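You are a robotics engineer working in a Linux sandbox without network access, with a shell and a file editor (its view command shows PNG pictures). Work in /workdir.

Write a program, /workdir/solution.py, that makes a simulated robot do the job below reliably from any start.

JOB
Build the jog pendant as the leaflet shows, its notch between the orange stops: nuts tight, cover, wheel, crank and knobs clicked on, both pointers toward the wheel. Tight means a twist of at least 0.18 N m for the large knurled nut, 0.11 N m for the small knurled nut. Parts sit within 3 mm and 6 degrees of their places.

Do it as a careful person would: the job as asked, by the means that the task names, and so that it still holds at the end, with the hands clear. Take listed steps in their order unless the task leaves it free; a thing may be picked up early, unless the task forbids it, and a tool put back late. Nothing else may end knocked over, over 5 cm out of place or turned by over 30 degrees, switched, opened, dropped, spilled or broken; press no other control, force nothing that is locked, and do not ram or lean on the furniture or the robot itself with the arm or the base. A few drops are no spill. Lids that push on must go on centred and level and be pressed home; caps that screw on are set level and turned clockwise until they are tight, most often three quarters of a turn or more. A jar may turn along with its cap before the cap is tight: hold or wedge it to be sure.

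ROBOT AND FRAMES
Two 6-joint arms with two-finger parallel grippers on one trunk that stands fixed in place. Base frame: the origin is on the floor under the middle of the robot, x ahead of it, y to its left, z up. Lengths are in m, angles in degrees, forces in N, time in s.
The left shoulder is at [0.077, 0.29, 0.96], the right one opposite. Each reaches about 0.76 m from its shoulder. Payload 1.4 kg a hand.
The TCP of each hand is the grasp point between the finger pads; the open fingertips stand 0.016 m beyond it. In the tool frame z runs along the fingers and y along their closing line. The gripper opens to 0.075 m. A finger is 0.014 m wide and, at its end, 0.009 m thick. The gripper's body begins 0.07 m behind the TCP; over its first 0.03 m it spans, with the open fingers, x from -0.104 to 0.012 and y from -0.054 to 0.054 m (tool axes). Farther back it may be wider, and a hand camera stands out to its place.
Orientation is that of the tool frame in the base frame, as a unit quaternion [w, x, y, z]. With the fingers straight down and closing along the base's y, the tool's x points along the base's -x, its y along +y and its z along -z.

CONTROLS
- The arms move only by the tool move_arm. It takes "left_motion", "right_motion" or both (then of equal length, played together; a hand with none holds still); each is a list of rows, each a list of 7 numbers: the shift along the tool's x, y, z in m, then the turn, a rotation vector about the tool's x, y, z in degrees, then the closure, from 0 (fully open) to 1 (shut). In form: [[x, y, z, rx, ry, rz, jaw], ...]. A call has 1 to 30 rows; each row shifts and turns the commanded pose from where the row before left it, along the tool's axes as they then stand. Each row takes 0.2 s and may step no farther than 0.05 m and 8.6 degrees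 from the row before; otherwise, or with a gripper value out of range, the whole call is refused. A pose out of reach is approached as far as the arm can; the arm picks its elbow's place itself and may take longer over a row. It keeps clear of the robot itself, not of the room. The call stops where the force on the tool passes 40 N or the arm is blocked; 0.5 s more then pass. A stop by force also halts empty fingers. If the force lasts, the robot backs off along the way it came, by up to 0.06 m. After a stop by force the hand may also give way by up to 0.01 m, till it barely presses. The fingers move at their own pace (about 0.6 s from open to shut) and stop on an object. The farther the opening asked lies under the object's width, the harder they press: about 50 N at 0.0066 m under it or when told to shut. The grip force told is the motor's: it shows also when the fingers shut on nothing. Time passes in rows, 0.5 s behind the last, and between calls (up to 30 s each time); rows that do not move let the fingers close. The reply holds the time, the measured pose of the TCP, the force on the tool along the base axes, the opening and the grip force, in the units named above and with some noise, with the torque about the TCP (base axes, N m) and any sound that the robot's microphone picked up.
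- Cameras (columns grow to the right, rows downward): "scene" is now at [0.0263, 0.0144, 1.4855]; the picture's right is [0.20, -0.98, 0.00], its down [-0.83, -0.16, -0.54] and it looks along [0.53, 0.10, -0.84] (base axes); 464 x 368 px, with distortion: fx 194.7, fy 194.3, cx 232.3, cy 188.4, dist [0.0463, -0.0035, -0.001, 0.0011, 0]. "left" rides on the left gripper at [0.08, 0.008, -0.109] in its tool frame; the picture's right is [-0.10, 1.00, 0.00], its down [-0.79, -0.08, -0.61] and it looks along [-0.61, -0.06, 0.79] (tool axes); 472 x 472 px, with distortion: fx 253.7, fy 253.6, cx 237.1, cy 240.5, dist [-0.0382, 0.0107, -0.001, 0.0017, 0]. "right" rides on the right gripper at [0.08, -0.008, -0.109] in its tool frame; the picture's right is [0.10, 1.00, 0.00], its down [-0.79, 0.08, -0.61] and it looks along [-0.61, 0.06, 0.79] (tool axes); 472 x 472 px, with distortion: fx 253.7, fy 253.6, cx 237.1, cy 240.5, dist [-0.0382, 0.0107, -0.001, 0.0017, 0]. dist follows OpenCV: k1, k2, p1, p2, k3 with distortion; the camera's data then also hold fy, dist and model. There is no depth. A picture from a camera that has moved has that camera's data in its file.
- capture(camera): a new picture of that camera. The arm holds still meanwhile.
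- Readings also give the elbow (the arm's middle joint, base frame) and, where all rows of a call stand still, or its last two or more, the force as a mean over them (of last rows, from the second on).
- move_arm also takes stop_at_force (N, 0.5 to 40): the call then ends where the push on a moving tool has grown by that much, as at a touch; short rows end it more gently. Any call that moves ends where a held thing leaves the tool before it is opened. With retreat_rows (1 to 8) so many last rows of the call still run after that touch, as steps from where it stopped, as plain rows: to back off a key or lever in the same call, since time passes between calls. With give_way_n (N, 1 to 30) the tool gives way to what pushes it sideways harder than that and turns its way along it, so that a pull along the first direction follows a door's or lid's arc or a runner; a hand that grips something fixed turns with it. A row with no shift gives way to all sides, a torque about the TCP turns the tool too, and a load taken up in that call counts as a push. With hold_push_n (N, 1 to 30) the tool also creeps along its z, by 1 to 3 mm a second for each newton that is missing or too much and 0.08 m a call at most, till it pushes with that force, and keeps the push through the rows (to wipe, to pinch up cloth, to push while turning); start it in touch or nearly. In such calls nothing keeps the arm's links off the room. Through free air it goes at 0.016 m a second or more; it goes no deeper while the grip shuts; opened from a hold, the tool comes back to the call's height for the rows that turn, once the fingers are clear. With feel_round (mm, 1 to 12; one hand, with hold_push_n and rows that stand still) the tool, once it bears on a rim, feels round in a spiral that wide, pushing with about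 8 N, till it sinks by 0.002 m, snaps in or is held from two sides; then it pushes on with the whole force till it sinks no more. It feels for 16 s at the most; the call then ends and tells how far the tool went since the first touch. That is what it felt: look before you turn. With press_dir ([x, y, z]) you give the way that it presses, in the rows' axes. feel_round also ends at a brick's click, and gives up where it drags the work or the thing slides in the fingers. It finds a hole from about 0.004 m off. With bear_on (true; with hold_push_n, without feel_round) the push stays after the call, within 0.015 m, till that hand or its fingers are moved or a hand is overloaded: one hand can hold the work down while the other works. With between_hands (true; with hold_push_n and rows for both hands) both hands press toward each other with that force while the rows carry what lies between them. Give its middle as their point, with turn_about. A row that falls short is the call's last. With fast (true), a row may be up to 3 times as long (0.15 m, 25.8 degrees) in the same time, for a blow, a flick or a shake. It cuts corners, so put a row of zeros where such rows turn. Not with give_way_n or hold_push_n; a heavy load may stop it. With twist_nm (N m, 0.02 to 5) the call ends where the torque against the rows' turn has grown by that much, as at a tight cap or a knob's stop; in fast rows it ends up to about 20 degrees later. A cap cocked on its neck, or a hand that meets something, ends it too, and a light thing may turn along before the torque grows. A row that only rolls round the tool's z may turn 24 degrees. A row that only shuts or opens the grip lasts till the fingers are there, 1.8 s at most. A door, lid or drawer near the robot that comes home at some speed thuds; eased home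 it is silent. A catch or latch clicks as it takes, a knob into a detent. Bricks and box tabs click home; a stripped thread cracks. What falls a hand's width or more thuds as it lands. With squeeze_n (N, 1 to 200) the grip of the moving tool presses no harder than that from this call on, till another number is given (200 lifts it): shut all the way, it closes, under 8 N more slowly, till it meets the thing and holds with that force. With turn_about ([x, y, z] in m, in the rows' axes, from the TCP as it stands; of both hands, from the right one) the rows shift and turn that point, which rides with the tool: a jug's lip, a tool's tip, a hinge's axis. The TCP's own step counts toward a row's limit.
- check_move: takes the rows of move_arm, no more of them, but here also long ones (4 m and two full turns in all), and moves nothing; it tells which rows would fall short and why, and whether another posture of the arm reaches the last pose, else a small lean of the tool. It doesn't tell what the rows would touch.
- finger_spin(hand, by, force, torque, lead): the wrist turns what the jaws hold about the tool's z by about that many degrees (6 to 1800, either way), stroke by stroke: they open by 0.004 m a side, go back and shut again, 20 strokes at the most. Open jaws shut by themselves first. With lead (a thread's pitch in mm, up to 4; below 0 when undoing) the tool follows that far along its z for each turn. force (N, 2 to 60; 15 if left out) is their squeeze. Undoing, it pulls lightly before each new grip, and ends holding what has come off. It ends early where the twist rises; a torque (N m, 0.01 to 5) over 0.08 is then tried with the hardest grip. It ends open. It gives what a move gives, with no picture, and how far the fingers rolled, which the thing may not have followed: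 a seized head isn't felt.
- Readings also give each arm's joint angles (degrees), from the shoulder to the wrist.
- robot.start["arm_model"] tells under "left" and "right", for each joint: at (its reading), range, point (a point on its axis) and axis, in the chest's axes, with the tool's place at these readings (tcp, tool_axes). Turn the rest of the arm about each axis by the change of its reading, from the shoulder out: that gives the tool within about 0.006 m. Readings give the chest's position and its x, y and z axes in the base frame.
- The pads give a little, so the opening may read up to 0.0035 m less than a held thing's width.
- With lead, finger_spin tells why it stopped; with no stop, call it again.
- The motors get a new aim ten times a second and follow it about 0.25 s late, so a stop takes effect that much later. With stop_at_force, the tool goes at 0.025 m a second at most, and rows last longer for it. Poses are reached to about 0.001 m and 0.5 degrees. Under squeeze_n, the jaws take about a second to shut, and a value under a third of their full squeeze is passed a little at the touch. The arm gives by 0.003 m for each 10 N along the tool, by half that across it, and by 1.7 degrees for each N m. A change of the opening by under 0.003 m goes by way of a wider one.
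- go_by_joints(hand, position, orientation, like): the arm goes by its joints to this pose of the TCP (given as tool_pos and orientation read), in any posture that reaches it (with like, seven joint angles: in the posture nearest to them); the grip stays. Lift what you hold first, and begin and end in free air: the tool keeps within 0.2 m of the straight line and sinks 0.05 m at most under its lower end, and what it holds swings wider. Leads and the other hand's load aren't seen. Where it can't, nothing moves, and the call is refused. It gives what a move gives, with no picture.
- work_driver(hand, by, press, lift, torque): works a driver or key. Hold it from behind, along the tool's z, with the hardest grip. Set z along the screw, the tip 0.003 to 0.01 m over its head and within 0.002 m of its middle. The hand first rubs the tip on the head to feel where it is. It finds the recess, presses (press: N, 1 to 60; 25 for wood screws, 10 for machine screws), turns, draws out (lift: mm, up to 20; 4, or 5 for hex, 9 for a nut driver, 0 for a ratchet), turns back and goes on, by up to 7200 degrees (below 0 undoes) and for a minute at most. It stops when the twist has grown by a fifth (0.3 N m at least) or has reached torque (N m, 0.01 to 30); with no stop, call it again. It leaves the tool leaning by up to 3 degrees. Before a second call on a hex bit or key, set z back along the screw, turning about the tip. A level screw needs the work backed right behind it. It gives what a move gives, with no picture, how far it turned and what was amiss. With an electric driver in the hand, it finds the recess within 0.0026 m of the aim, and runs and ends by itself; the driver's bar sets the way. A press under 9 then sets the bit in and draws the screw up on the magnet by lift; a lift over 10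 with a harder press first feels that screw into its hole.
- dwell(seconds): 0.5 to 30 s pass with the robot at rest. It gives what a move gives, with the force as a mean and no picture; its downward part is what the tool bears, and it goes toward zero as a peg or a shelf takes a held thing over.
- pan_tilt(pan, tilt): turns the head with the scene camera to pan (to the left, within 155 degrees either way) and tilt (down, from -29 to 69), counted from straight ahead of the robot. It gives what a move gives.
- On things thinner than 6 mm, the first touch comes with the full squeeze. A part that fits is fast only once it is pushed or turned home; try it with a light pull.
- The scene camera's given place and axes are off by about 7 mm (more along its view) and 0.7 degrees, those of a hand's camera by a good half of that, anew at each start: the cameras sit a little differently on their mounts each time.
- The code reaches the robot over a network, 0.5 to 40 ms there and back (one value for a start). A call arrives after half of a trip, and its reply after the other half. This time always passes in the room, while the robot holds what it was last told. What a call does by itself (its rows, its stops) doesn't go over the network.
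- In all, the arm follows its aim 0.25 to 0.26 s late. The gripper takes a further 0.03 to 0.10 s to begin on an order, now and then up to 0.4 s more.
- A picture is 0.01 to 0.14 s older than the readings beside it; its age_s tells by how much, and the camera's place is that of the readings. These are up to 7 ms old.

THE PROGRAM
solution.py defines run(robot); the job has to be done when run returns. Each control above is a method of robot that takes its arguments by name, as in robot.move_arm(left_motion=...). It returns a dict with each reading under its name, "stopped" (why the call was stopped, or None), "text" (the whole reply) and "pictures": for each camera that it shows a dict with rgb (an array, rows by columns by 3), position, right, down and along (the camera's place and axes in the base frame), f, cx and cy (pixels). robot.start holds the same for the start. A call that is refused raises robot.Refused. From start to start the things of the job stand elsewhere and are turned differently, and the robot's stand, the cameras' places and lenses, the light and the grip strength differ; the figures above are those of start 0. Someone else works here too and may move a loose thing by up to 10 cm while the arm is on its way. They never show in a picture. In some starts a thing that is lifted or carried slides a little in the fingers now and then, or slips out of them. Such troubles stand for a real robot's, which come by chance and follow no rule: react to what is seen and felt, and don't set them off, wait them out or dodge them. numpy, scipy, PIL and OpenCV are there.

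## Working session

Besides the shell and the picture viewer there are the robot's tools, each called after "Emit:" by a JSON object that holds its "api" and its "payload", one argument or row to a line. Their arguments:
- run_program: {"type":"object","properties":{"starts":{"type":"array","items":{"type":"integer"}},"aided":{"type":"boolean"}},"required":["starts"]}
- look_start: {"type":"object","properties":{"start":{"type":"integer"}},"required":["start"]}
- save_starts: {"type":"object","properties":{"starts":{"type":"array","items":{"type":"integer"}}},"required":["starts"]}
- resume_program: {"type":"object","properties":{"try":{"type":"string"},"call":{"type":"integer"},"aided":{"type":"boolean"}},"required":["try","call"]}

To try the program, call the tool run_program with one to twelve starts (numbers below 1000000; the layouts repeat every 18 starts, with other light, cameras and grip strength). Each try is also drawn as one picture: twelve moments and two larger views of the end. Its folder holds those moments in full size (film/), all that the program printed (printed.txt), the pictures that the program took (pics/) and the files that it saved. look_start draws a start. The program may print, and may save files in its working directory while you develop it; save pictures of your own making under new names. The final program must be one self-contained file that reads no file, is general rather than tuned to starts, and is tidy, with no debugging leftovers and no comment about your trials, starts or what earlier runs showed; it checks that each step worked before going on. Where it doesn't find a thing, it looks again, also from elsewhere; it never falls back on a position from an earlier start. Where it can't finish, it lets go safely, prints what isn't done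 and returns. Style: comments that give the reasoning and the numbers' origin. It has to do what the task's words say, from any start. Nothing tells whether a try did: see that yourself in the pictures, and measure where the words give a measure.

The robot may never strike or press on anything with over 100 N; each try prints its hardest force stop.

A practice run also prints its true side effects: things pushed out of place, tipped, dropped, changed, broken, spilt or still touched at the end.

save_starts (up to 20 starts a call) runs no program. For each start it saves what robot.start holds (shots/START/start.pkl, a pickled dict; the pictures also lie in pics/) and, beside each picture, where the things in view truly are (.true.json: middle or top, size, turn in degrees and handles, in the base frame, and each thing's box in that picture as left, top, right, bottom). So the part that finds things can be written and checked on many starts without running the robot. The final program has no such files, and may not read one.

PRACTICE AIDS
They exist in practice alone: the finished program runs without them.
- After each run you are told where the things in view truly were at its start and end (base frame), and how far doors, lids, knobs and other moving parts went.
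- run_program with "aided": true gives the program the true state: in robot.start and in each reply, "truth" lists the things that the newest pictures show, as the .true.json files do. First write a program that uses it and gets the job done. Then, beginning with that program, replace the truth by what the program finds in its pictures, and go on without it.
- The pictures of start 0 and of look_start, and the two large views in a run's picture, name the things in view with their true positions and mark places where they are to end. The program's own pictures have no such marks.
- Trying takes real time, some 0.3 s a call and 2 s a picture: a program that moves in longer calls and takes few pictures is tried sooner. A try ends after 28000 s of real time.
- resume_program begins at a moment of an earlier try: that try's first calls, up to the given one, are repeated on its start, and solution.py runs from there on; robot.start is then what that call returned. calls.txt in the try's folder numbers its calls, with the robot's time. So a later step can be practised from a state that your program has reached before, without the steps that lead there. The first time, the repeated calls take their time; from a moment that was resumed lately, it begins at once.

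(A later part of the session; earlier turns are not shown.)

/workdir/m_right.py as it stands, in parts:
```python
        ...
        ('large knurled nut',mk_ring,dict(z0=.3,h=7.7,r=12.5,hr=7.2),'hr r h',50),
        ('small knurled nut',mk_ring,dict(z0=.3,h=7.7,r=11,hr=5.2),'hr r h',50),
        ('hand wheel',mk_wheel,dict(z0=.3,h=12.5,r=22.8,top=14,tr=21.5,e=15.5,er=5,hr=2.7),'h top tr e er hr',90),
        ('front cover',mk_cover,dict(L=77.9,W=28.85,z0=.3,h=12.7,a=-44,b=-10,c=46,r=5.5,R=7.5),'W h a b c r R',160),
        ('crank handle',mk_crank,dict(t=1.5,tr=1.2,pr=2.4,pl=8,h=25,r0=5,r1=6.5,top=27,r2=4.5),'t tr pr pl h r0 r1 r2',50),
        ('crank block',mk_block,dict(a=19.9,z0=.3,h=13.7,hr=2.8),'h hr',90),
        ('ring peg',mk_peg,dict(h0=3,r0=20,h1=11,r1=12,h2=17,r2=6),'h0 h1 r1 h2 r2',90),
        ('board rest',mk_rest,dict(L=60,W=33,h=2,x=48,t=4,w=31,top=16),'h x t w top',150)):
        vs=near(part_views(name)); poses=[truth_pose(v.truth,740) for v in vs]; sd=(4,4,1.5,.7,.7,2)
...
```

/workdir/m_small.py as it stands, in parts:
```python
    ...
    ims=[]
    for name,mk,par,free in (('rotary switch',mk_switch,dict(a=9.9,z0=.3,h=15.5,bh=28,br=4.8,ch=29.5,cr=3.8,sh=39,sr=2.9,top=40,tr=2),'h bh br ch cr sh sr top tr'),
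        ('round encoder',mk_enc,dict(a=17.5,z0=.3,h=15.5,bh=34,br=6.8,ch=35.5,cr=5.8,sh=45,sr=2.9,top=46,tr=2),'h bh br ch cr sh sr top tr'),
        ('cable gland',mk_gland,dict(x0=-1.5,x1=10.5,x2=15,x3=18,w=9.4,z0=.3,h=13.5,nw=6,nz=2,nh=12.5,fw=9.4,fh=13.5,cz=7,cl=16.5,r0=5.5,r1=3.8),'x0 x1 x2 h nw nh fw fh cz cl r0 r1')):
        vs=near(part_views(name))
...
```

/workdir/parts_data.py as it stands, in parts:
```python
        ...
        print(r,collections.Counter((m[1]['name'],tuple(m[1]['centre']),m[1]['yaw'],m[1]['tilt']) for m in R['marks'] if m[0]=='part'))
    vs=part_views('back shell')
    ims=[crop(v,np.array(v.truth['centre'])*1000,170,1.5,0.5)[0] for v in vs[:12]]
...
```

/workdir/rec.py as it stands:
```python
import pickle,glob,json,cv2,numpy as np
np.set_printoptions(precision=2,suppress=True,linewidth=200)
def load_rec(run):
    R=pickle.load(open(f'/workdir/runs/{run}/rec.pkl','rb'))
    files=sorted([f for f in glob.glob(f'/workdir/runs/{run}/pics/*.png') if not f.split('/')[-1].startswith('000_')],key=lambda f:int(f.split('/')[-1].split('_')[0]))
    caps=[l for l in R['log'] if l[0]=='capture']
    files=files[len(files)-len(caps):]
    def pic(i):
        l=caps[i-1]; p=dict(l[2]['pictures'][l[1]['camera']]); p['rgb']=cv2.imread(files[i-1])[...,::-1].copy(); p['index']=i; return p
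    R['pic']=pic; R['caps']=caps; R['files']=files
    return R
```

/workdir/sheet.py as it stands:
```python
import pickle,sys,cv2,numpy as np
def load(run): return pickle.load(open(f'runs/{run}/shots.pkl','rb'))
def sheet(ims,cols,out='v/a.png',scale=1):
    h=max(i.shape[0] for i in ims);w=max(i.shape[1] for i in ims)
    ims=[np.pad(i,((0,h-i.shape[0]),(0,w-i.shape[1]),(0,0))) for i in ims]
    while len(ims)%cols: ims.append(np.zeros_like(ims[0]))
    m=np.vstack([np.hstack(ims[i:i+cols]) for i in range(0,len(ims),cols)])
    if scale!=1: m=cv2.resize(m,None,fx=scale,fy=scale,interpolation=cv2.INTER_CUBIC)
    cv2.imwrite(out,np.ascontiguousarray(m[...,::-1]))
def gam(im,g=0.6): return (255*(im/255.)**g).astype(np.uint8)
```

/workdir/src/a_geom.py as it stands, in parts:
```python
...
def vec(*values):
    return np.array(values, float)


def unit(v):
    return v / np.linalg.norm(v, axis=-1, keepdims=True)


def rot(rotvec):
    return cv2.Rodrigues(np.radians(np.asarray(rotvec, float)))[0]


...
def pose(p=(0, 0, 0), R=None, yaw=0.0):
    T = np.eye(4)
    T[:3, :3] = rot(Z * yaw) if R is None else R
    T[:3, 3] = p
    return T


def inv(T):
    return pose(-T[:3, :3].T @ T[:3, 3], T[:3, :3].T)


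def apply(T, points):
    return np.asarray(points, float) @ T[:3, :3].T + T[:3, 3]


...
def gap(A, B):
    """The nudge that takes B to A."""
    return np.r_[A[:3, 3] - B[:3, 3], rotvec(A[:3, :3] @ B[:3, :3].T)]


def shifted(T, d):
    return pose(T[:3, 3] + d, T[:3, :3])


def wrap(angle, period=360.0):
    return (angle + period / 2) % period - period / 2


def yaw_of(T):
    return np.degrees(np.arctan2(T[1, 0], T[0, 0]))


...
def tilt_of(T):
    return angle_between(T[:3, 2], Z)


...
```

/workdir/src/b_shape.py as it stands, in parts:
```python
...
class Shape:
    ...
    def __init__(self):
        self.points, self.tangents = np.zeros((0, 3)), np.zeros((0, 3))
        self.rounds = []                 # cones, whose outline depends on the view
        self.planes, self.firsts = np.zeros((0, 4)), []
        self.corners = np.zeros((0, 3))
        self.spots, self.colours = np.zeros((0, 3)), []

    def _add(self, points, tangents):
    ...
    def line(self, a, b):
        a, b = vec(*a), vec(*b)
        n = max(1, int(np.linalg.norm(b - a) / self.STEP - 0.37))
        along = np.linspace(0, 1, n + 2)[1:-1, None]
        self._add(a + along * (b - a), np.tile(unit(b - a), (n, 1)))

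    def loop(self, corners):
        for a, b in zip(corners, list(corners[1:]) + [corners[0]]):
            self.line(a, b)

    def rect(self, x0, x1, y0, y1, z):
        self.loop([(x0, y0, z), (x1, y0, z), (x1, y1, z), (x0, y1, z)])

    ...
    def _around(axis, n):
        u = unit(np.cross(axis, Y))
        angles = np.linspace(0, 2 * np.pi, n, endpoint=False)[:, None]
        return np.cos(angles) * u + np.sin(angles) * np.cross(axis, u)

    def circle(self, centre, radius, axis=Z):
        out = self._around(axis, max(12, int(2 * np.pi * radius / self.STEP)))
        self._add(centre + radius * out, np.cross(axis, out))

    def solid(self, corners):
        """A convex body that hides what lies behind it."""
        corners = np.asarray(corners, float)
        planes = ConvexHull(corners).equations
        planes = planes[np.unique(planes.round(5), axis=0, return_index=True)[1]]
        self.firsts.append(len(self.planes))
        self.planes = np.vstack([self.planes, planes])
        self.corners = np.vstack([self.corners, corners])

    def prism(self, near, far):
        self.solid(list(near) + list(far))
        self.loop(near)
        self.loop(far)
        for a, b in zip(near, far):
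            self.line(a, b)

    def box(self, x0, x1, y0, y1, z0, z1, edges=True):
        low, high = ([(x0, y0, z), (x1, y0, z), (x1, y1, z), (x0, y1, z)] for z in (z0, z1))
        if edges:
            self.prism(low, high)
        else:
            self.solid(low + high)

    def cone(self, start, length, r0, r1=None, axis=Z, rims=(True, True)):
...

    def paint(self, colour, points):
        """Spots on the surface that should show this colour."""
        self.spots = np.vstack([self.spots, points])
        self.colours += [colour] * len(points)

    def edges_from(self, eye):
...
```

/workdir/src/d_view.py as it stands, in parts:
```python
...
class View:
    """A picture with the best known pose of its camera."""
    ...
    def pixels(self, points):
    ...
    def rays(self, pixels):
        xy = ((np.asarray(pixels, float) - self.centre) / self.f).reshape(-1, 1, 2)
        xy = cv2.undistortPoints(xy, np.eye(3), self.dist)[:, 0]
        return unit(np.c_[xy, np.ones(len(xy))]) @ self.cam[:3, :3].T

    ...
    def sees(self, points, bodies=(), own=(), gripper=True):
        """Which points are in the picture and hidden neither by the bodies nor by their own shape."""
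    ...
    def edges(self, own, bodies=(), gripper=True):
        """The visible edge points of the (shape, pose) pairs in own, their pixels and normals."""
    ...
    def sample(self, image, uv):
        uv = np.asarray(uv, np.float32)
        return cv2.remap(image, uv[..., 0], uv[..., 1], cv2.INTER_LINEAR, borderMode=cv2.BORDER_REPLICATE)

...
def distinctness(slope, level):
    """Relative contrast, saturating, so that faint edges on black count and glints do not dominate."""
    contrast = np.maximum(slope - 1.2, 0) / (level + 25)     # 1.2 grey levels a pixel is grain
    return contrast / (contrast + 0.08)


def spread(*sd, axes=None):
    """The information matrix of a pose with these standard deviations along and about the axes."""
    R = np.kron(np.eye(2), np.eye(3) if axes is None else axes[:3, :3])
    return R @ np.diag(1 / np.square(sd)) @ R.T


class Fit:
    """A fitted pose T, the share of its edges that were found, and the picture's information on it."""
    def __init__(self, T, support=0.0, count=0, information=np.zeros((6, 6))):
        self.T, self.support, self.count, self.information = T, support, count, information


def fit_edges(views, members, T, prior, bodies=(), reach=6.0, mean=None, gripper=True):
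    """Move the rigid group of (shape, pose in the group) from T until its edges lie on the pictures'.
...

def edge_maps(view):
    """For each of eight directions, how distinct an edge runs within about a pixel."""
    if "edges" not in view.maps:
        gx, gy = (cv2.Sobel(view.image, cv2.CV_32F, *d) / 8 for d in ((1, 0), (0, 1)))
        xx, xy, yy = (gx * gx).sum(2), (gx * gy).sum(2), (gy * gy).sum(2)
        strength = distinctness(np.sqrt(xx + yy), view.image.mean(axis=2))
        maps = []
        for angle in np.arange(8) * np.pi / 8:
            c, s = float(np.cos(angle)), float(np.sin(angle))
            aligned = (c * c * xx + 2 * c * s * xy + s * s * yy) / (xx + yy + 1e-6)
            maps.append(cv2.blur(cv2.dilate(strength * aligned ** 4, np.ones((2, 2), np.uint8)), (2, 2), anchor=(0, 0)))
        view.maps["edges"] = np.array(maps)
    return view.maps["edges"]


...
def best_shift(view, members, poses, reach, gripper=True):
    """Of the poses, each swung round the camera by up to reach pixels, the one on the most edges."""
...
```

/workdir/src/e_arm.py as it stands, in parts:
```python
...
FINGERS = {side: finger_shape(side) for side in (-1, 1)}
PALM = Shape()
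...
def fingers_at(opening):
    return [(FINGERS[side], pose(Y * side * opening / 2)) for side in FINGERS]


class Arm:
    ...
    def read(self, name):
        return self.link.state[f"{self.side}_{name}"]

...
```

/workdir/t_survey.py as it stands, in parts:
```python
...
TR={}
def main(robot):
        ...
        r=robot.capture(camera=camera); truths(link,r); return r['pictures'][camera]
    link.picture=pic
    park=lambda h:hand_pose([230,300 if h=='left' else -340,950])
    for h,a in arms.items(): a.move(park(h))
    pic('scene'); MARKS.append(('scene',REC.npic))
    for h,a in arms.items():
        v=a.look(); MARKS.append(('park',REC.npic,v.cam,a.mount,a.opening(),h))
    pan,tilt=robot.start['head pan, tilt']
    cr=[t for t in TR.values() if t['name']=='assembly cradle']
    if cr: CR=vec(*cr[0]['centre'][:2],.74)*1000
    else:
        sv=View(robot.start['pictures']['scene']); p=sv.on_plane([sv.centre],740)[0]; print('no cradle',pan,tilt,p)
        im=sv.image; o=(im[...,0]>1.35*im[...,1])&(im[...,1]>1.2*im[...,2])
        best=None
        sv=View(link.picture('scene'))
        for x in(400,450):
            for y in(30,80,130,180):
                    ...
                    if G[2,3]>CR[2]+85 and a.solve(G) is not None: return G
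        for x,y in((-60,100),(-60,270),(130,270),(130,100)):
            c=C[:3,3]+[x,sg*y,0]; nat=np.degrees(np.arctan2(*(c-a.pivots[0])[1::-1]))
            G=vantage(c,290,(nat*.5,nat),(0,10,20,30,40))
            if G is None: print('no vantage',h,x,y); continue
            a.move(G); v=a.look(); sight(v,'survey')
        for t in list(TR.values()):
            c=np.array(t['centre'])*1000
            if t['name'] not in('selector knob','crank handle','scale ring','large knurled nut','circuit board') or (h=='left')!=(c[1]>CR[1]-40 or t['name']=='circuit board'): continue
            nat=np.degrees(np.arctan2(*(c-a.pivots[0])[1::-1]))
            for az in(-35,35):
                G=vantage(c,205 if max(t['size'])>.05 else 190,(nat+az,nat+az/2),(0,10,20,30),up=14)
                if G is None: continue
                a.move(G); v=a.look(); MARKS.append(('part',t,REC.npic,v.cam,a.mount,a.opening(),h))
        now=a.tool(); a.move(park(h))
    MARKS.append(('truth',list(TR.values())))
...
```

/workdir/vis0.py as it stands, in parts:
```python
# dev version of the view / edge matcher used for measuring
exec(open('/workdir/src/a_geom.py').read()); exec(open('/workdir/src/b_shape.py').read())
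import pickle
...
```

View /workdir/v/a.png

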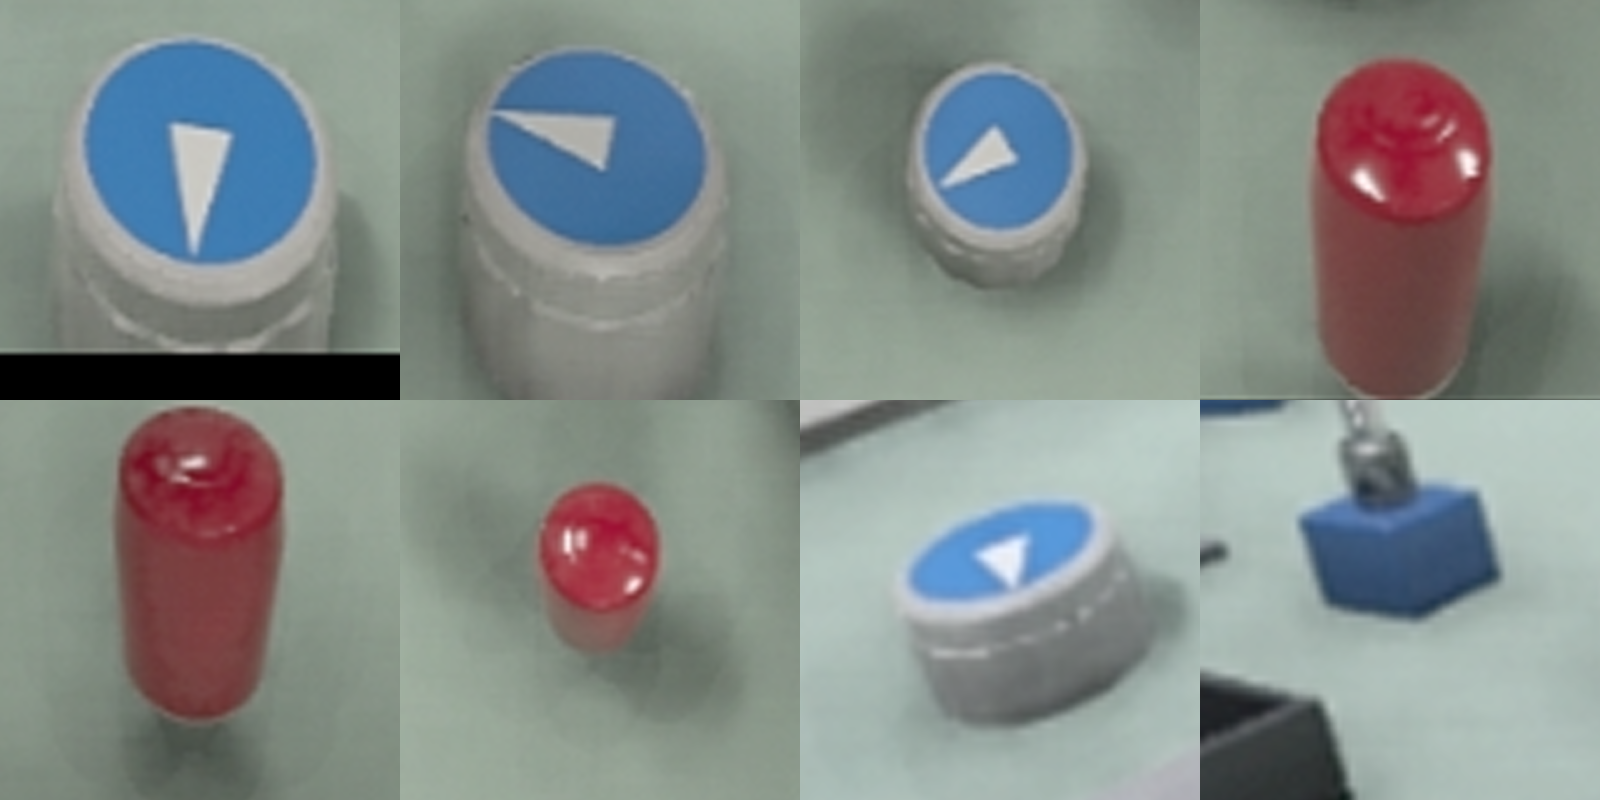

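```bash
cd /workdir; python3 - <<'EOF'
s=open('src/b_shape.py').read()
s=s.replace('''    def paint(self, colour, points):
        """Spots on the surface that should show this colour."""
        self.spots = np.vstack([self.spots, points])
        self.colours += [colour] * len(points)
''','''    def paint(self, colour, xs, ys, zs):
        """A group of spots on the surface (all combinations) that should show this colour."""
        self.paints.append((colour, np.array(list(itertools.product(xs, ys, zs)), float)))

    def paint_round(self, colour, *circles, centre=(0, 0), count=12):
        """A group of spots on level circles, each given as (radius, height)."""
        self.paints.append((colour, np.vstack([vec(*centre, z) + r * self._around(Z, count) for r, z in circles])))
''')
s=s.replace("        self.spots, self.colours = np.zeros((0, 3)), []\n","        self.paints = []\n")
open('src/b_shape.py','w').write(s)
EOF
cat > src/c_parts.py <<'EOF'

# ---------------------------------------------------------------------------
# The things on the bench. Each has its origin under its middle and x toward the pendant's wheel end.
# The sizes were measured from close-up pictures, to about 0.2 mm; edges are drawn where their bevels
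# make them appear.
# ---------------------------------------------------------------------------

SWITCH_XS, ENCODER_X = (-44.0, -10.0), 46.0     # the three axes, from the shell's middle
BOARD_X, BOARD_TOP = 6.25, 1.6


def cradle_shape():
    def section(inner):
        return [(inner, 13.8), (inner + 7.85, 13.8), (inner + 7.85, 23), (inner + 1.7, 23), (inner, 19.8)]
    s = Shape()
    s.box(-94.8, 94.8, -49.95, 49.95, 3, 13.8)
    for sx, sy in itertools.product((-1, 1), repeat=2):
        s.prism(*[[(sx * x, sy * y, z) for x, z in section(78.7)] for y in (14.1, 28)])
        s.prism(*[[(sx * x, sy * y, z) for y, z in section(29.65)] for x in (50, 74)])
    s.paint("orange", (-69, -62, -55), (-34, 34), [22])
    s.paint("orange", [-83], (-23, -19, 19, 23), [22])
    s.paint("metal", range(-88, 89, 22), (-44, -10, 10, 44), [14])
    return s


def shell_shape():
    s = Shape()
    s.box(-78, 78, -28.85, 28.85, 0.45, 3, edges=False)
    s.rect(-78, 78, -28.85, 28.85, 0.45)
    s.box(75.4, 78, -28.85, 28.85, 0.45, 17.55, edges=False)
    s.box(-78, -75.4, -28.85, 28.85, 0.45, 7.55, edges=False)
    for side in (-1, 1):
        s.box(-78, 78, side * 26.2, side * 28.85, 0.45, 17.55, edges=False)
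        s.box(-78, -75.4, side * 6.6, side * 28.85, 0.45, 17.55, edges=False)
        for x in (-78, 78):
            s.line((x, side * 28.85, 0.45), (x, side * 28.85, 17.55))
    for x, y in ((78, 28.85), (75.4, 26.2)):
        half = [(x, y, 17.55), (-x, y, 17.55), (-x, 6.6, 17.55), (-x, 6.6, 7.55)]
        s.loop(half + [(a, -b, c) for a, b, c in half[::-1]])
    for x in (-54, -30, 3, 66):
        for edge in (x - 2.75, x + 2.75):
            s.line((edge, -26.2, 7), (edge, 26.2, 7))
    for x, y in ((3, 19), (-30, -19)):
        s.cone((x, y, 7), 4.4, 2.17, rims=(True, False))
        s.cone((x, y, 11.4), 3, 2.17, 1, rims=(False, True))
    s.paint("black", range(-66, 67, 22), (-12, 0, 12), [7])
    s.paint("black", range(-75, 76, 15), (-26, 26), [15])
    return s


def board_shape():
    s, top, rim = Shape(), BOARD_TOP, BOARD_TOP + 5
    s.box(-66, 66, -24.7, 24.7, 0, top, edges=False)
    s.rect(-66, 66, -24.7, 24.7, top - 0.2)
    s.box(2.45, 13.3, -11.9, 11.9, top, 17)
    for x in vec(*SWITCH_XS) - BOARD_X:
        for half, z in ((12.7, rim), (12.7, top), (10.5, rim - 1.2), (10.5, top)):
            s.rect(x - half, x + half, -half, half, z)
        for side in (-1, 1):
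            s.box(x - 12.7, x + 12.7, side * 10.6, side * 12.7, top, rim - 1, edges=False)
            s.box(x + side * 10.6, x + side * 12.7, -12.7, 12.7, top, rim - 1, edges=False)
    x = ENCODER_X - BOARD_X
    for radius, z in ((21.25, rim - 0.5), (21.25, top), (18.1, rim - 1.2), (18.1, top)):
        s.circle(vec(x, 0, z), radius)
    for angle in range(0, 360, 45):
        s.solid([rot(Z * a) @ (r, 0, z) + x * X
                 for a in (angle, angle + 45) for r in (19.6, 21.7) for z in (top, rim - 1)])
    for x, y in ((3, 19), (-30, -19)):
        s.circle(vec(x - BOARD_X, y, top), 2.6)
    s.paint("green", (-62, -41, -28, -8, 8, 18, 61), (-21.5, 21.5), [top])
    s.paint("green", (32, 40, 48), (-8, 8), [top])
    s.paint("pale", (5.5, 10.5), (-8, 0, 8), [17])
    return s


def add_spindle(s, bottom, radius, shoulder):
    """A threaded bushing with a chamfered shoulder, and the 6 mm shaft that stands 10 mm out of it."""
    s.cone((0, 0, bottom), shoulder - 1.5 - bottom, radius, rims=(True, False))
    s.cone((0, 0, shoulder - 1.5), 1.5, radius, radius - 0.9, rims=(False, True))
    s.cone((0, 0, shoulder), 9.2, 2.9, rims=(False, False))
    s.cone((0, 0, shoulder + 9.2), 0.8, 2.9, 1.7, rims=(False, True))


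def switch_shape():
    s = Shape()
    s.box(-9.9, 9.9, -9.9, 9.9, 0.3, 17.5)
    add_spindle(s, 17.5, 4.85, 30)
    s.paint("navy", (-7.5, 7.5), (-7.5, 7.5), [17.5])
    s.paint_round("navy", (9.9, 5), (9.9, 12), count=4)
    return s


def encoder_shape():
    s = Shape()
    s.cone((0, 0, 0.3), 17.5, 17.5)
    add_spindle(s, 17.8, 7, 36)
    s.paint_round("metal", (11, 17.8), (15, 17.8))
    return s


def gland_shape():
    s = Shape()
    s.box(-5.9, 5.9, -9.4, 9.4, 0.3, 12.8)
    s.box(5.9, 10.5, -5.8, 5.8, 2, 11.9)
    s.box(10.5, 13.7, -9.4, 9.4, 0.3, 12.3)
    s.cone((-5.9, 0, 6.6), 16.2, 5.7, 4.15, axis=-X)
    s.paint("slate", (-3.5, 3.5, 11.5), (-6.5, 0, 6.5), [12.8])
    s.paint("slate", (-10, -14, -18), [0], [11.8])
    return s


def cover_shape():
    s = Shape()
    s.box(-77.9, 77.9, -28.9, 28.9, 0.3, 12.7)
    for x, radius in zip((*SWITCH_XS, ENCODER_X), (5.3, 5.3, 7.3)):
        s.circle(vec(x, 0, 12.7), radius)
    s.paint("black", (-72, -58, -27, 8, 26, 58, 72), (-23, -10, 10, 23), [12.7])
    return s


def washer_shape(radius, hole, height, colour):
    s = Shape()
    s.cone((0, 0, 0.3), height - 0.6, radius)
    s.circle(vec(0, 0, height - 0.3), hole)
    s.paint_round(colour, *[(hole + share * (radius - hole), height) for share in (0.35, 0.65)])
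    return s


def wheel_shape():
    s = Shape()
    s.cone((0, 0, 0.3), 11.7, 22.8, rims=(True, False))
    s.cone((0, 0, 12), 1.7, 22.8, 21.4)
    for radius in (4.8, 2.6):
        s.circle(vec(0, -15, 13.7), radius)
    s.paint("black", (-16, -9, 9, 16), (-8, 0, 8), [13.7])
    s.paint_round("brass", (3.7, 13.7), centre=(0, -15), count=8)
    return s


def knob_shape():
    s = Shape()
    s.cone((0, 0, 0.3), 14.2, 9.9)
    s.cone((0, 0, 14.5), 1, 9.9, 8.3, rims=(False, True))
    arrow = [(-2, 2.2, 15.5), (8, 0, 15.5), (-2, -2.2, 15.5)]
    for _ in range(3):      # drawn thrice: it alone tells where the knob points
        s.loop(arrow)
    s.paint("blue", (-3.5, 0, 3.5), (-5.5, 5.5), [15.5])
    s.paint("blue", [-5.5], (-2, 2), [15.5])
    s.paint("pale", (-0.5, 1, 2.5), [0], [15.5])
    return s


def crank_shape():
    s = Shape()
    s.cone((0, 0, 0), 8, 2.2, rims=(False, False))
    s.cone((0, 0, 8), 17, 5.25, 6.25, rims=(True, False))
    s.cone((0, 0, 25), 1.8, 6.25, 3.5)
    s.paint_round("red", (5.5, 12), (5.9, 20), (2.5, 26.9), count=8)
    return s


def rest_shape():
    s = Shape()
    s.box(-60, 60, -33, 33, 0, 3)
    for x in (-47.7, 47.7):
        s.box(x - 3.8, x + 3.8, -33, 33, 3, 15.6)
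    s.paint("grey", range(-30, 31, 15), (-27, -9, 9, 27), [3])
    s.paint("grey", (-47.7, 47.7), (-27, -9, 9, 27), [15.6])
    return s


def peg_shape():
    s = Shape()
    for bottom, top, radius in ((0, 3.5, 20), (3.5, 11.5, 12.8), (11.5, 16.3, 6.25)):
        s.cone((0, 0, bottom), top - bottom, radius)
    s.paint_round("grey", (17, 3.5), (10, 11.5), (3, 16.3), count=8)
    return s


def block_shape():
    s = Shape()
    s.box(-19.9, 19.9, -19.9, 19.9, 0.3, 13.8)
    s.circle(vec(0, 0, 13.8), 3)
    s.paint("grey", (-16, -6, 6, 16), (-16, -6, 6, 16), [13.8])
    return s


class Kind:
    """A kind of thing.

    turn: the smallest turn about z after which it looks the same (0 if round).
    grip: where the fingertips go, and the width between them along its y.
    """

    def __init__(self, name, shape, turn, count=1, grip=None, width=None):
        self.name, self.shape, self.turn, self.count, self.width = name, shape, turn, count, width
        self.grip = None if grip is None else vec(*grip)
        self.height = shape.corners[:, 2].max()
        self.radius = np.linalg.norm(shape.corners[:, :2], axis=1).max()
        self.middle = Z * self.height / 2


CRADLE = Kind("cradle", cradle_shape(), 360)
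SHELL = Kind("back shell", shell_shape(), 360, grip=(0, 0, 4), width=58)
BOARD = Kind("circuit board", board_shape(), 360, grip=(7.9, 0, 5), width=24)
SWITCH = Kind("rotary switch", switch_shape(), 90, 2, grip=(0, 0, 7), width=20)
ENCODER = Kind("encoder", encoder_shape(), 0, grip=(0, 0, 7), width=35)
GLAND = Kind("cable gland", gland_shape(), 360, grip=(0, 0, 3), width=19)
COVER = Kind("front cover", cover_shape(), 360, grip=(0, 0, 3), width=58)
RING = Kind("scale ring", washer_shape(27.4, 7.55, 6, "metal"), 0, grip=(0, 0, 0.6), width=55)
SMALL_NUT = Kind("small nut", washer_shape(11.15, 5.3, 8, "metal"), 0, 2, grip=(0, 0, 1.2), width=22.5)
LARGE_NUT = Kind("large nut", washer_shape(12.55, 7.55, 8, "brass"), 0, grip=(0, 0, 1.2), width=25.5)
WHEEL = Kind("hand wheel", wheel_shape(), 360, grip=(0, 0, 2.5), width=46)
KNOB = Kind("knob", knob_shape(), 360, 2, grip=(0, 0, 2.5), width=20)
CRANK = Kind("crank", crank_shape(), 0, grip=(0, 0, 13), width=12)
REST = Kind("board rest", rest_shape(), 180)
PEG = Kind("ring peg", peg_shape(), 0)
BLOCK = Kind("crank block", block_shape(), 90)
LOOSE_KINDS = [SHELL, BOARD, SWITCH, ENCODER, GLAND, COVER, RING, SMALL_NUT, LARGE_NUT, WHEEL, KNOB, CRANK,
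               REST, PEG, BLOCK]
EOF
cat > dev.py <<'EOF'
from rec import *
from sheet import sheet,gam
import glob as _g
for f in sorted(_g.glob('/workdir/src/[a-e]*_*.py')): exec(open(f).read())
NAMES={'back shell':SHELL,'circuit board':BOARD,'rotary switch':SWITCH,'round encoder':ENCODER,'cable gland':GLAND,'front cover':COVER,'scale ring':RING,'small knurled nut':SMALL_NUT,'large knurled nut':LARGE_NUT,'hand wheel':WHEEL,'selector knob':KNOB,'crank handle':CRANK,'board rest':REST,'ring peg':PEG,'crank block':BLOCK,'assembly cradle':CRADLE}
def truth_T(t,C=np.eye(4)):
    k=NAMES[t['name']]; T=pose(np.array(t['centre'])*1000,yaw=t['yaw']+90)
    c=k.shape.corners; T=T@pose(-(c.min(0)*[1,1,0]+c.max(0))/2)
    return inv(C)@T
def draw(v,items,scale=2,g=0.6,bodies=()):
    im=cv2.resize(gam(v.rgb,g),None,fx=scale,fy=scale,interpolation=cv2.INTER_CUBIC)
    for it in items:
        _,uv,_=v.edges([it[:2]],bodies)
        for u in uv: cv2.circle(im,tuple(np.round(((u+.5)*scale-.5)*8).astype(int)),5,it[2] if len(it)>2 else (255,0,255),-1,cv2.LINE_AA,3)
    return im[::-1,::-1]
def mkview(R,m,C):
    p=R['pic'](m[1]); v=View(p,inv(C)@m[2]); v.rgb=p['rgb']; v.gripper=[(s,inv(m[3])@T) for s,T in fingers_at(m[4])+[(PALM,pose())]]; v.hand=m[5]; return v
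EOF
cat > t.py <<'EOF'
from dev import *
import collections,pickle
data=collections.defaultdict(list); errs=[]
for run in ['011_start%d'%k for k in(0,2,6,9,11,17)]:
    R=load_rec(run); C=[m[1] for m in R['marks'] if m[0]=='C'][0]; TR=[m[1] for m in R['marks'] if m[0]=='truth'][0]
    for m in R['marks']:
        if m[0] not in('survey','cal'): continue
        v=mkview(R,m,C)
        things=[(NAMES[t['name']],truth_T(t,C),t) for t in TR if t['name'] in NAMES]
        g=np.mgrid[-140:230:10,-330:380:10].reshape(2,-1).T; g=np.c_[g,np.zeros(len(g))]
        ok=v.sees(g,[(k.shape,T) for k,T,t in things]); mat=v.sample(v.image,v.pixels(g[ok])[None])[0]
        ref=np.median(mat,0); data['mat','mat'].append(mat[::10]/ref)
        data['ref','ref'].append(ref[None])
        fp=v.cam@v.gripper[0][1]; fu=v.pixels(apply(fp,[(5.7,-3,-15),(5.7,-5,-25),(5.7,-8,-35)])); data['finger','finger'].append(v.sample(v.image,fu[None])[0]/ref)
        for k,T,t in things:
            if t['tilt']>3 or not v.sees(apply(T,k.middle[None]))[0] or np.linalg.norm(v.cam[:3,3]-T[:3,3])>380: continue
            T1=best_shift(v,[(k.shape,pose())],[T],8); f=fit_edges([v],[(k.shape,pose())],T1,spread(5,5,1,.3,.3,2),mean=T,reach=3)
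            if f.support<.5: continue
            errs.append((run,m[0],m[5],k.name,*gap(f.T,T)[:3],f.support))
            for col,P in k.shape.paints:
                P=apply(f.T,P); ok=v.sees(P,[(a.shape,b) for a,b,c in things if c is not t],[(k.shape,f.T)])
                if ok.any(): data[col,k.name].append(v.sample(v.image,v.pixels(P[ok])[None])[0]/ref)
data={k:np.vstack(x) for k,x in data.items()}; pickle.dump(data,open('colours.pkl','wb'))
for k,x in sorted(data.items()):
    l=np.log(x+.03); L=np.log(x.mean(1)); a=l[:,1]-(l[:,0]+l[:,2])/2; b=l[:,0]-l[:,2]
    print(f'{k[0]:7s}{k[1]:14s}{len(x):5d} L',np.percentile(L,[3,20,50,80,97]).round(2),'g',np.percentile(a,[3,20,50,80,97]).round(2),'w',np.percentile(b,[3,20,50,80,97]).round(2))
for run in sorted({e[0] for e in errs}):
    print(run,[(h,np.mean([e[4:6] for e in errs if e[0]==run and e[1]=='survey' and e[2]==h],0).round(1).tolist(),np.std([e[4:6] for e in errs if e[0]==run and e[1]=='survey' and e[2]==h],0).round(1).tolist()) for h in('left','right')])
EOF
python3 t.py
```

```text
black  back shell     2206 L [-2.37 -1.74 -1.3  -1.09 -0.85] g [-0.13 -0.11 -0.1  -0.08 -0.04] w [-0.13 -0.06 -0.03  0.    0.08]
black  front cover    1329 L [-1.41 -1.19 -1.08 -0.87 -0.67] g [-0.12 -0.11 -0.1  -0.1  -0.08] w [-0.06 -0.03 -0.01  0.    0.03]
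black  hand wheel      563 L [-1.46 -1.34 -1.27 -1.16 -0.97] g [-0.13 -0.11 -0.1  -0.09 -0.06] w [-0.03  0.01  0.03  0.06  0.1 ]
blue   knob            959 L [-0.37 -0.28 -0.23 -0.17 -0.05] g [-0.12 -0.09 -0.05 -0.    0.04] w [-1.26 -1.12 -0.92 -0.71 -0.49]
brass  hand wheel      344 L [-0.92 -0.78 -0.67 -0.51 -0.33] g [-0.06 -0.04 -0.02 -0.01  0.01] w [0.36 0.48 0.52 0.57 0.63]
brass  large nut       348 L [-0.97 -0.69 -0.53 -0.25  0.68] g [-0.1   0.02  0.04  0.06  0.08] w [0.1  0.58 0.7  0.77 0.84]
finger finger          414 L [-1.4  -1.26 -1.15 -1.05 -0.94] g [-0.1  -0.09 -0.08 -0.07 -0.06] w [-0.    0.02  0.04  0.06  0.11]
green  circuit board   123 L [-1.24 -1.1  -1.   -0.89 -0.65] g [0.13 0.4  0.47 0.53 0.58] w [-0.34 -0.3  -0.24 -0.15  0.04]
grey   board rest     1088 L [-0.85 -0.24 -0.15 -0.1  -0.04] g [-0.11 -0.11 -0.1  -0.1  -0.07] w [-0.04 -0.03 -0.02 -0.02 -0.01]
grey   crank block     134 L [-0.31 -0.2  -0.13 -0.09 -0.05] g [-0.11 -0.1  -0.1  -0.1  -0.09] w [-0.04 -0.03 -0.02 -0.02 -0.  ]
grey   ring peg        408 L [-0.91 -0.52 -0.35 -0.19 -0.11] g [-0.11 -0.11 -0.1  -0.1  -0.09] w [-0.04 -0.03 -0.02 -0.01  0.  ]
mat    mat           11786 L [-0.78 -0.17 -0.    0.08  0.16] g [-0.08 -0.01 -0.    0.01  0.02] w [-0.03 -0.01 -0.    0.    0.1 ]
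metal  cradle         2827 L [-0.45 -0.24 -0.09  0.13  0.67] g [-0.14 -0.13 -0.12 -0.11 -0.1 ] w [-0.04 -0.02 -0.01  0.    0.05]
metal  encoder        1166 L [-0.86 -0.68 -0.56 -0.45 -0.21] g [-0.1  -0.09 -0.08 -0.07 -0.06] w [0.07 0.08 0.1  0.12 0.14]
metal  scale ring      494 L [-0.36 -0.11  0.17  0.66  0.76] g [-0.12 -0.11 -0.1  -0.09 -0.08] w [-0.08  0.03  0.05  0.07  0.1 ]
metal  small nut      1075 L [-0.33 -0.18 -0.08  0.15  0.7 ] g [-0.12 -0.1  -0.09 -0.08 -0.07] w [0.   0.04 0.06 0.07 0.08]
navy   rotary switch   411 L [-1.17 -0.93 -0.64 -0.48 -0.36] g [-0.15 -0.11 -0.09 -0.06 -0.04] w [-1.04 -0.96 -0.78 -0.5  -0.31]
pale   circuit board    48 L [0.18 0.2  0.28 0.34 0.36] g [-0.09 -0.09 -0.08 -0.08 -0.07] w [0.09 0.11 0.12 0.13 0.13]
pale   knob            359 L [0.1  0.21 0.29 0.35 0.42] g [-0.14 -0.13 -0.12 -0.12 -0.11] w [-0.42 -0.31 -0.22 -0.11 -0.  ]
red    crank           362 L [-1.09 -0.81 -0.59 -0.44 -0.24] g [-0.97 -0.72 -0.46 -0.26 -0.15] w [0.27 0.44 0.71 0.96 1.15]
ref    ref             138 L [4.65 4.73 4.8  4.88 5.02] g [0.08 0.09 0.12 0.13 0.14] w [-0.16 -0.06  0.02  0.05  0.23]
slate  cable gland     203 L [-0.57 -0.48 -0.41 -0.3  -0.25] g [-0.12 -0.12 -0.11 -0.1  -0.07] w [-0.02 -0.01 -0.01 -0.    0.01]
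011_start0 [('left', [-0.3, 1.9], [1.6, 0.6]), ('right', [-4.3, -1.5], [2.3, 1.0])]
011_start11 [('left', [-0.0, 1.2], [1.6, 0.7]), ('right', [-1.1, -3.7], [1.3, 1.6])]
011_start17 [('left', [1.0, 1.5], [2.0, 1.3]), ('right', [-1.0, -3.3], [1.3, 1.3])]
011_start2 [('left', [0.3, 1.2], [1.7, 1.1]), ('right', [-4.2, -2.7], [2.3, 1.8])]
011_start6 [('left', [0.2, 1.2], [1.1, 1.2]), ('right', [-3.8, -2.4], [1.7, 2.3])]
011_start9 [('left', [1.3, 0.6], [1.8, 1.7]), ('right', [-2.2, -3.3], [1.8, 2.1])]
```

```bash
cd /workdir
python3 - <<'EOF'
s=open('src/d_view.py').read()
a=s.index('def edge_maps(view):')
open('src/d_view.py','w').write(s[:a].rstrip()+'\n')
EOF
cat > src/df_find.py <<'EOF'


# ---------------------------------------------------------------------------
# Finding things by colour and outline.
# ---------------------------------------------------------------------------

# Ranges of log brightness, greenness and warmth against the mat's, which takes out light and colour cast.
COLOURS = {
    "mat": ((-0.7, 0.4), (-0.035, 0.05), (-0.08, 0.08)),
    "black": ((-9, -0.8), (-0.2, -0.05), (-0.2, 0.15)),
    "slate": ((-0.75, -0.25), (-0.16, -0.07), (-0.06, 0.03)),
    "grey": ((-0.7, 0.0), (-0.16, -0.07), (-0.06, 0.03)),
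    "metal": ((-0.75, 9), (-0.18, -0.07), (-0.1, 0.16)),
    "pale": ((0.05, 9), (-0.18, -0.05), (-0.4, 0.2)),
    "green": ((-9, -0.2), (0.12, 9), (-0.6, 0.1)),
    "navy": ((-9, -0.35), (-0.2, 0.05), (-9, -0.35)),
    "blue": ((-0.45, 0.4), (-0.2, 0.1), (-9, -0.45)),
    "brass": ((-1.2, 9), (-0.06, 0.2), (0.25, 1.1)),
    "orange": ((-1.2, 0.4), (-0.35, 0.05), (0.9, 9)),
    "red": ((-9, 0.2), (-9, -0.22), (0.3, 9)),
}
COLOUR_SOFTNESS = (0.2, 0.03, 0.08)


def tones(rgb):
    """Log brightness, greenness and warmth of colours."""
    r, g, b = np.moveaxis(np.log(rgb + 4), -1, 0)
    return np.stack([np.log(rgb.mean(axis=-1) + 1), g - (r + b) / 2, r - b], -1)


def colour_match(name, tone):
    low, high = np.float32(COLOURS[name]).T
    outside = np.maximum(np.maximum(low - tone, tone - high), 0) / np.float32(COLOUR_SOFTNESS)
    return np.clip(1 - outside, 0, 1).prod(axis=-1)


def clear_map(view):
    """1 where the gripper leaves the view free."""
    if "clear" not in view.maps:
        clear = np.ones(view.image.shape[:2], np.float32)
        for shape, T in view.gripper:
            for corners in shape.hulls:
                outline = cv2.convexHull(view.pixels(apply(view.cam @ T, corners)).astype(np.int32))
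                cv2.fillConvexPoly(clear, outline, 0)
        view.maps["clear"] = cv2.erode(clear, np.ones((5, 5)))
    return view.maps["clear"]


def colour_map(view, name):
    """How well each pixel fits the named colour (0 to 1)."""
    if "tone" not in view.maps:
        # The fingers are a known grey, which tells roughly how the mat must look; the mat then tells it exactly.
        tone = tones(view.image)
        backs = [apply(view.cam @ T, [(5.8, side * (0.5 - z / 6), z) for z in range(-45, -10, 3)])
                 for side, (_, T) in zip(FINGERS, view.gripper)]
        mat = np.median(view.sample(tone, view.pixels(np.array(backs))).reshape(-1, 3), axis=0) + (1.1, 0.08, -0.04)
        pixels = tone[::3, ::3][clear_map(view)[::3, ::3] > 0]
        for window in ((0.7, 0.045, 0.09), (0.5, 0.03, 0.04)):
            near = (np.abs(pixels - mat) < window).all(axis=1)
            if near.sum() > 300:
                mat = np.median(pixels[near], axis=0)
        view.maps["tone"] = tone - np.float32(mat)
    if name not in view.maps:
        view.maps[name] = colour_match(name, view.maps["tone"])
    return view.maps[name]


def edge_maps(view):
    """For each of eight directions, how distinct an edge runs within about a pixel."""
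    if "edges" not in view.maps:
        gx, gy = (cv2.Sobel(view.image, cv2.CV_32F, *d) / 8 for d in ((1, 0), (0, 1)))
        xx, xy, yy = (gx * gx).sum(2), (gx * gy).sum(2), (gy * gy).sum(2)
        strength = distinctness(np.sqrt(xx + yy), view.image.mean(axis=2))
        maps = []
        for angle in np.arange(8) * np.pi / 8:
            c, s = float(np.cos(angle)), float(np.sin(angle))
            aligned = (c * c * xx + 2 * c * s * xy + s * s * yy) / (xx + yy + 1e-6)
            maps.append(cv2.blur(strength * aligned ** 4, (3, 3)))
        view.maps["edges"] = np.array(maps)
    return view.maps["edges"]


def slide(layers, which, uv, shifts):
    """The mean of layers[which] at the pixels uv, for every pair of shifts down and right."""
    at = np.round(uv).astype(int)
    rows = np.clip(at[:, 1, None] + shifts, 0, layers.shape[1] - 1)
    columns = np.clip(at[:, 0, None] + shifts, 0, layers.shape[2] - 1)
    return layers[which[:, None, None], rows[:, :, None], columns[:, None, :]].mean(axis=0)


def colour_scores(view, own, bodies=(), shifts=np.zeros(1, int)):
    """How well the paints of the (shape, pose) pairs agree with the picture: each group has to."""
    logs = []
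    for shape, T in own:
        for colour, spots in shape.paints:
            spots = apply(T, spots)
            uv = view.pixels(spots[view.sees(spots, bodies, own)])
            if len(uv):
                logs.append(np.log(0.1 + 0.9 * slide(colour_map(view, colour)[None], np.zeros(len(uv), int), uv, shifts)))
    return np.exp(np.mean(logs, axis=0)) if logs else np.full((len(shifts), len(shifts)), 0.6)


def best_matches(view, members, poses, reach, bodies=(), gripper=True):
    """The poses, each slid sideways by up to reach pixels to where it matches best, best first."""
    matches, step = [], 1 if reach < 13 else 2
    shifts = np.arange(-(reach // step), reach // step + 1).astype(int) * step
    for T in poses:
        own = [(s, T @ M) for s, M in members]
        points, uv, normals = view.edges(own, bodies, gripper)
        if len(uv) >= 10:
            every = max(1, len(uv) // 120)
            directions = np.round(np.arctan2(normals[:, 1], normals[:, 0]) / (np.pi / 8)).astype(int) % 8
            scores = slide(edge_maps(view), directions[::every], uv[::every], shifts)
            scores = scores * np.sqrt(colour_scores(view, own, bodies, shifts))
            row, column = np.unravel_index(scores.argmax(), scores.shape)
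            middle = points.mean(axis=0)
            old, new = view.rays(view.pixels(middle) + [(0, 0), shifts[[column, row]]])
            distance = np.linalg.norm(middle - view.cam[:3, 3])
            level = old[2] / new[2] if new[2] < -0.3 else 1.0      # keep the height where the view allows
            matches.append((scores[row, column], shifted(T, distance * (level * new - old))))
    return [T for _, T in sorted(matches, key=lambda m: -m[0])]


def locate(view, shape, poses, prior, reach, bodies=(), tries=3, mean=None):
    """The best fit of a shape that lies near one of the poses, with its quality (0 to about 0.7)."""
    best = Fit(poses[0])
    for T in best_matches(view, [(shape, pose())], poses, reach, bodies)[:tries]:
        fit = fit_edges([view], [(shape, pose())], T, prior, bodies, reach=4.0, mean=mean)
        fit.quality = fit.support * np.sqrt(colour_scores(view, [(shape, fit.T)], bodies)[0, 0])
        if fit.quality > best.quality:
            best = fit
    return best


class Plan:
    """The colours of several views, laid out as seen from above on level planes."""

    CELL = 2.5

    def __init__(self, views, low, high):
        self.views, self.layers = views, {}
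        self.grid = np.stack(np.meshgrid(*[np.arange(a, b, self.CELL) for a, b in zip(low, high)], indexing="ij"), -1)

    def layer(self, colour, z):
        z = 3 * round(z / 3)
        if z not in self.layers:
            points = np.dstack([self.grid, np.full(self.grid.shape[:2], z)])
            self.layers[z] = []
            for view in self.views:
                uv, ray = np.float32(view.pixels(points)), points - view.cam[:3, 3]
                weight = cv2.remap(clear_map(view), uv, None, cv2.INTER_NEAREST) * (ray @ view.cam[:3, 2] > 20)
                # Near views from straight above count most: less is hidden in them.
                weight *= (ray[..., 2] / np.square(ray).sum(axis=2) * 300) ** 4
                self.layers[z].append((view, uv, weight))
        if (colour, z) not in self.layers:
            total = sum(w * cv2.remap(colour_map(v, colour), uv, None, cv2.INTER_LINEAR) for v, uv, w in self.layers[z])
            self.layers[colour, z] = np.float32((total + 2e-4) / (sum(w for _, _, w in self.layers[z]) + 1e-3))
        return self.layers[colour, z]

    def mean_over(self, colour, spots):
        """For each cell, the mean match of the colour at the spots, counted from that cell."""
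        total = np.zeros(self.grid.shape[:2], np.float32)
        for x, y, z in spots:
            move = np.float32([[1, 0, -round(y / self.CELL)], [0, 1, -round(x / self.CELL)]])
            total += cv2.warpAffine(self.layer(colour, z), move, total.shape[::-1], flags=cv2.INTER_NEAREST)
        return total / len(spots)

    def proposals(self, kind, stances, count):
        """Up to count poses where the colours suggest such a thing in one of the stances."""
        best, which, poses = np.zeros(self.grid.shape[:2]), np.zeros(self.grid.shape[:2], int), []
        for stance in stances:
            turn = kind.turn if tilt_of(stance) < 1 else 360 if tilt_of(stance) < 179 else kind.turn
            for yaw in np.arange(0, max(turn, 1), 7.5 if kind.radius > 50 else 22.5):
                T = pose(yaw=yaw) @ stance
                groups = [self.mean_over(colour, apply(T, spots)) for colour, spots in kind.shape.paints]
                colour, spots = kind.shape.paints[0]
                halo = halo_of(apply(T, kind.shape.corners), apply(T, spots)[:, 2].mean())
                score = np.prod(np.array(groups) + 0.05, axis=0) ** (1 / len(groups))
                score *= 1 - 0.8 * self.mean_over(colour, halo)
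                which[score > best] = len(poses)
                best = np.maximum(best, score)
                poses.append(T)
        found = []
        while len(found) < count and best.max() > 0.25:
            cell = np.unravel_index(best.argmax(), best.shape)
            found.append(shifted(poses[which[cell]], np.r_[self.grid[cell], 0]))
            best[np.linalg.norm(self.grid - self.grid[cell], axis=2) < min(kind.radius, 25) + 3] = 0
        return found


def halo_of(corners, z, count=20):
    """Points at height z that run 5 mm outside the outline of the corners as seen from above."""
    outline = corners[ConvexHull(corners[:, :2]).vertices, :2]
    outline = np.vstack([outline, outline[:1]])
    run = np.r_[0, np.cumsum(np.linalg.norm(np.diff(outline, axis=0), axis=1))]
    at = (np.arange(count) + 0.5) / count * run[-1]
    here, ahead = (np.column_stack([np.interp(at + d, run, c) for c in outline.T]) for d in (0, 0.1))
    return np.c_[here + 5 * unit(ahead - here)[:, ::-1] * (1, -1), np.full(count, z)]
EOF
python3 - <<'EOF'
s=open('src/b_shape.py').read()
s=s.replace("        self.corners = np.zeros((0, 3))\n","        self.hulls, self.corners = [], np.zeros((0, 3))\n")
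s=s.replace("        self.corners = np.vstack([self.corners, corners])\n","        self.hulls.append(corners)\n        self.corners = np.vstack([self.corners, corners])\n")
open('src/b_shape.py','w').write(s)
s=open('src/d_view.py').read()
s=s.replace("        self.T, self.support, self.count, self.information = T, support, count, information\n","        self.T, self.support, self.count, self.information = T, support, count, information\n        self.quality = 0.0\n")
open('src/d_view.py','w').write(s)
EOF
ls src
cat > t.py <<'EOF'
from dev import *
import time
for run in ['011_start%d'%k for k in(0,2,6,9,11,17)]:
    R=load_rec(run); C=[m[1] for m in R['marks'] if m[0]=='C'][0]; TR=[m[1] for m in R['marks'] if m[0]=='truth'][0]
    vs=[mkview(R,m,C) for m in R['marks'] if m[0]=='survey']
    t0=time.time(); plan=Plan(vs,(-200,-400),(290,460)); out=[]
    for k in LOOSE_KINDS:
        st=[pose()]+([pose(Z*12)] if k in(BOARD,RING) else [])
        P=plan.proposals(k,st,8)
        for t in TR:
            if NAMES.get(t['name']) is k:
                T=truth_T(t,C); d=[np.linalg.norm((p-T)[:2,3]) for p in P]
                i=int(np.argmin(d)) if d else -1
                out.append(f"{k.name[-7:]}:{i}/{len(P)},{d[i] if d else 99:.0f}"+(f",{wrap(yaw_of(P[i])-yaw_of(T),k.turn):.0f}" if k.turn and d else ''))
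    print(run,round(time.time()-t0,1),' '.join(out))
    if run[-2:] in('t6','11'):
        ims=[np.dstack([plan.layer(c,z)[::-1,::-1]*255 for c,z in cs]).clip(0,255).astype(np.uint8) for cs in([('metal',6),('mat',0),('black',12)],[('red',21),('green',3),('navy',15)],[('brass',9),('orange',21),('blue',15)])]
        sheet(ims,3,'v/a.png' if run[-1]=='6' else 'v/b.png',1.9)
EOF
python3 t.py
```

```text
a_geom.py
b_shape.py
c_parts.py
d_view.py
df_find.py
e_arm.py
z_dev.py
011_start0 9.5 k shell:1/8,1,4 t board:0/8,2,-0  switch:1/8,9,-22  switch:0/8,4,15 encoder:0/8,301 e gland:0/8,4,-2 t cover:0/8,6,-3 le ring:1/8,3 all nut:2/8,7 all nut:0/8,6 rge nut:0/6,4 d wheel:0/8,8,14 knob:1/8,4,-5 knob:2/8,4,0 crank:0/3,5 rd rest:0/8,0,0 ing peg:0/8,7 k block:0/8,5,0
011_start2 5.7 k shell:1/8,4,-5 t board:0/8,0,-3  switch:0/8,2,23  switch:1/8,2,23 encoder:0/8,1 e gland:0/8,2,2 t cover:0/8,6,0 le ring:0/8,11 all nut:0/8,5 all nut:1/8,7 rge nut:0/7,8 d wheel:0/8,7,1 knob:1/8,5,39 knob:0/8,4,-13 crank:0/5,4 rd rest:0/8,2,0 ing peg:0/8,9 k block:1/8,6,4
011_start6 6.0 k shell:0/8,1,0 t board:0/8,1,1  switch:0/8,3,4  switch:1/8,3,4 encoder:0/8,2 e gland:0/8,5,-6 t cover:1/8,6,-1 le ring:0/8,2 all nut:0/8,6 all nut:1/8,7 rge nut:0/1,376 d wheel:0/8,7,6 knob:1/8,1,51 knob:0/8,6,-17 crank:0/2,3 rd rest:0/8,2,0 ing peg:0/8,9 k block:0/8,5,0
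011_start9 6.5 k shell:0/8,3,-178 t board:0/8,3,0  switch:0/8,4,6  switch:1/8,1,-22 encoder:3/8,1 e gland:0/8,4,10 t cover:1/8,5,177 le ring:0/8,3 all nut:0/8,4 all nut:1/8,6 rge nut:0/7,6 d wheel:0/8,6,-1 knob:1/8,6,21 knob:0/8,7,-6 crank:0/3,4 rd rest:6/8,36,85 ing peg:0/8,4 k block:0/8,5,0
011_start11 6.5 k shell:0/8,1,3 t board:0/8,0,-2  switch:0/8,4,-37  switch:1/8,4,-45 encoder:0/8,2 e gland:1/8,10,156 t cover:4/8,7,-5 le ring:1/8,5 all nut:1/8,5 all nut:0/8,5 rge nut:0/8,6 d wheel:0/8,11,24 knob:1/8,3,51 knob:0/8,4,10 crank:0/2,5 rd rest:0/8,1,-4 ing peg:0/8,2 k block:0/8,0,0
011_start17 5.8 k shell:0/8,2,-1 t board:0/8,3,5  switch:0/8,3,44  switch:1/8,4,7 encoder:1/8,1 e gland:0/8,2,-9 t cover:1/8,5,-2 le ring:0/8,5 all nut:0/8,3 all nut:2/8,4 rge nut:0/8,2 d wheel:0/8,9,16 knob:1/4,2,28 knob:0/4,3,-3 crank:0/3,4 rd rest:1/8,3,-6 ing peg:0/8,5 k block:0/8,4,0
```

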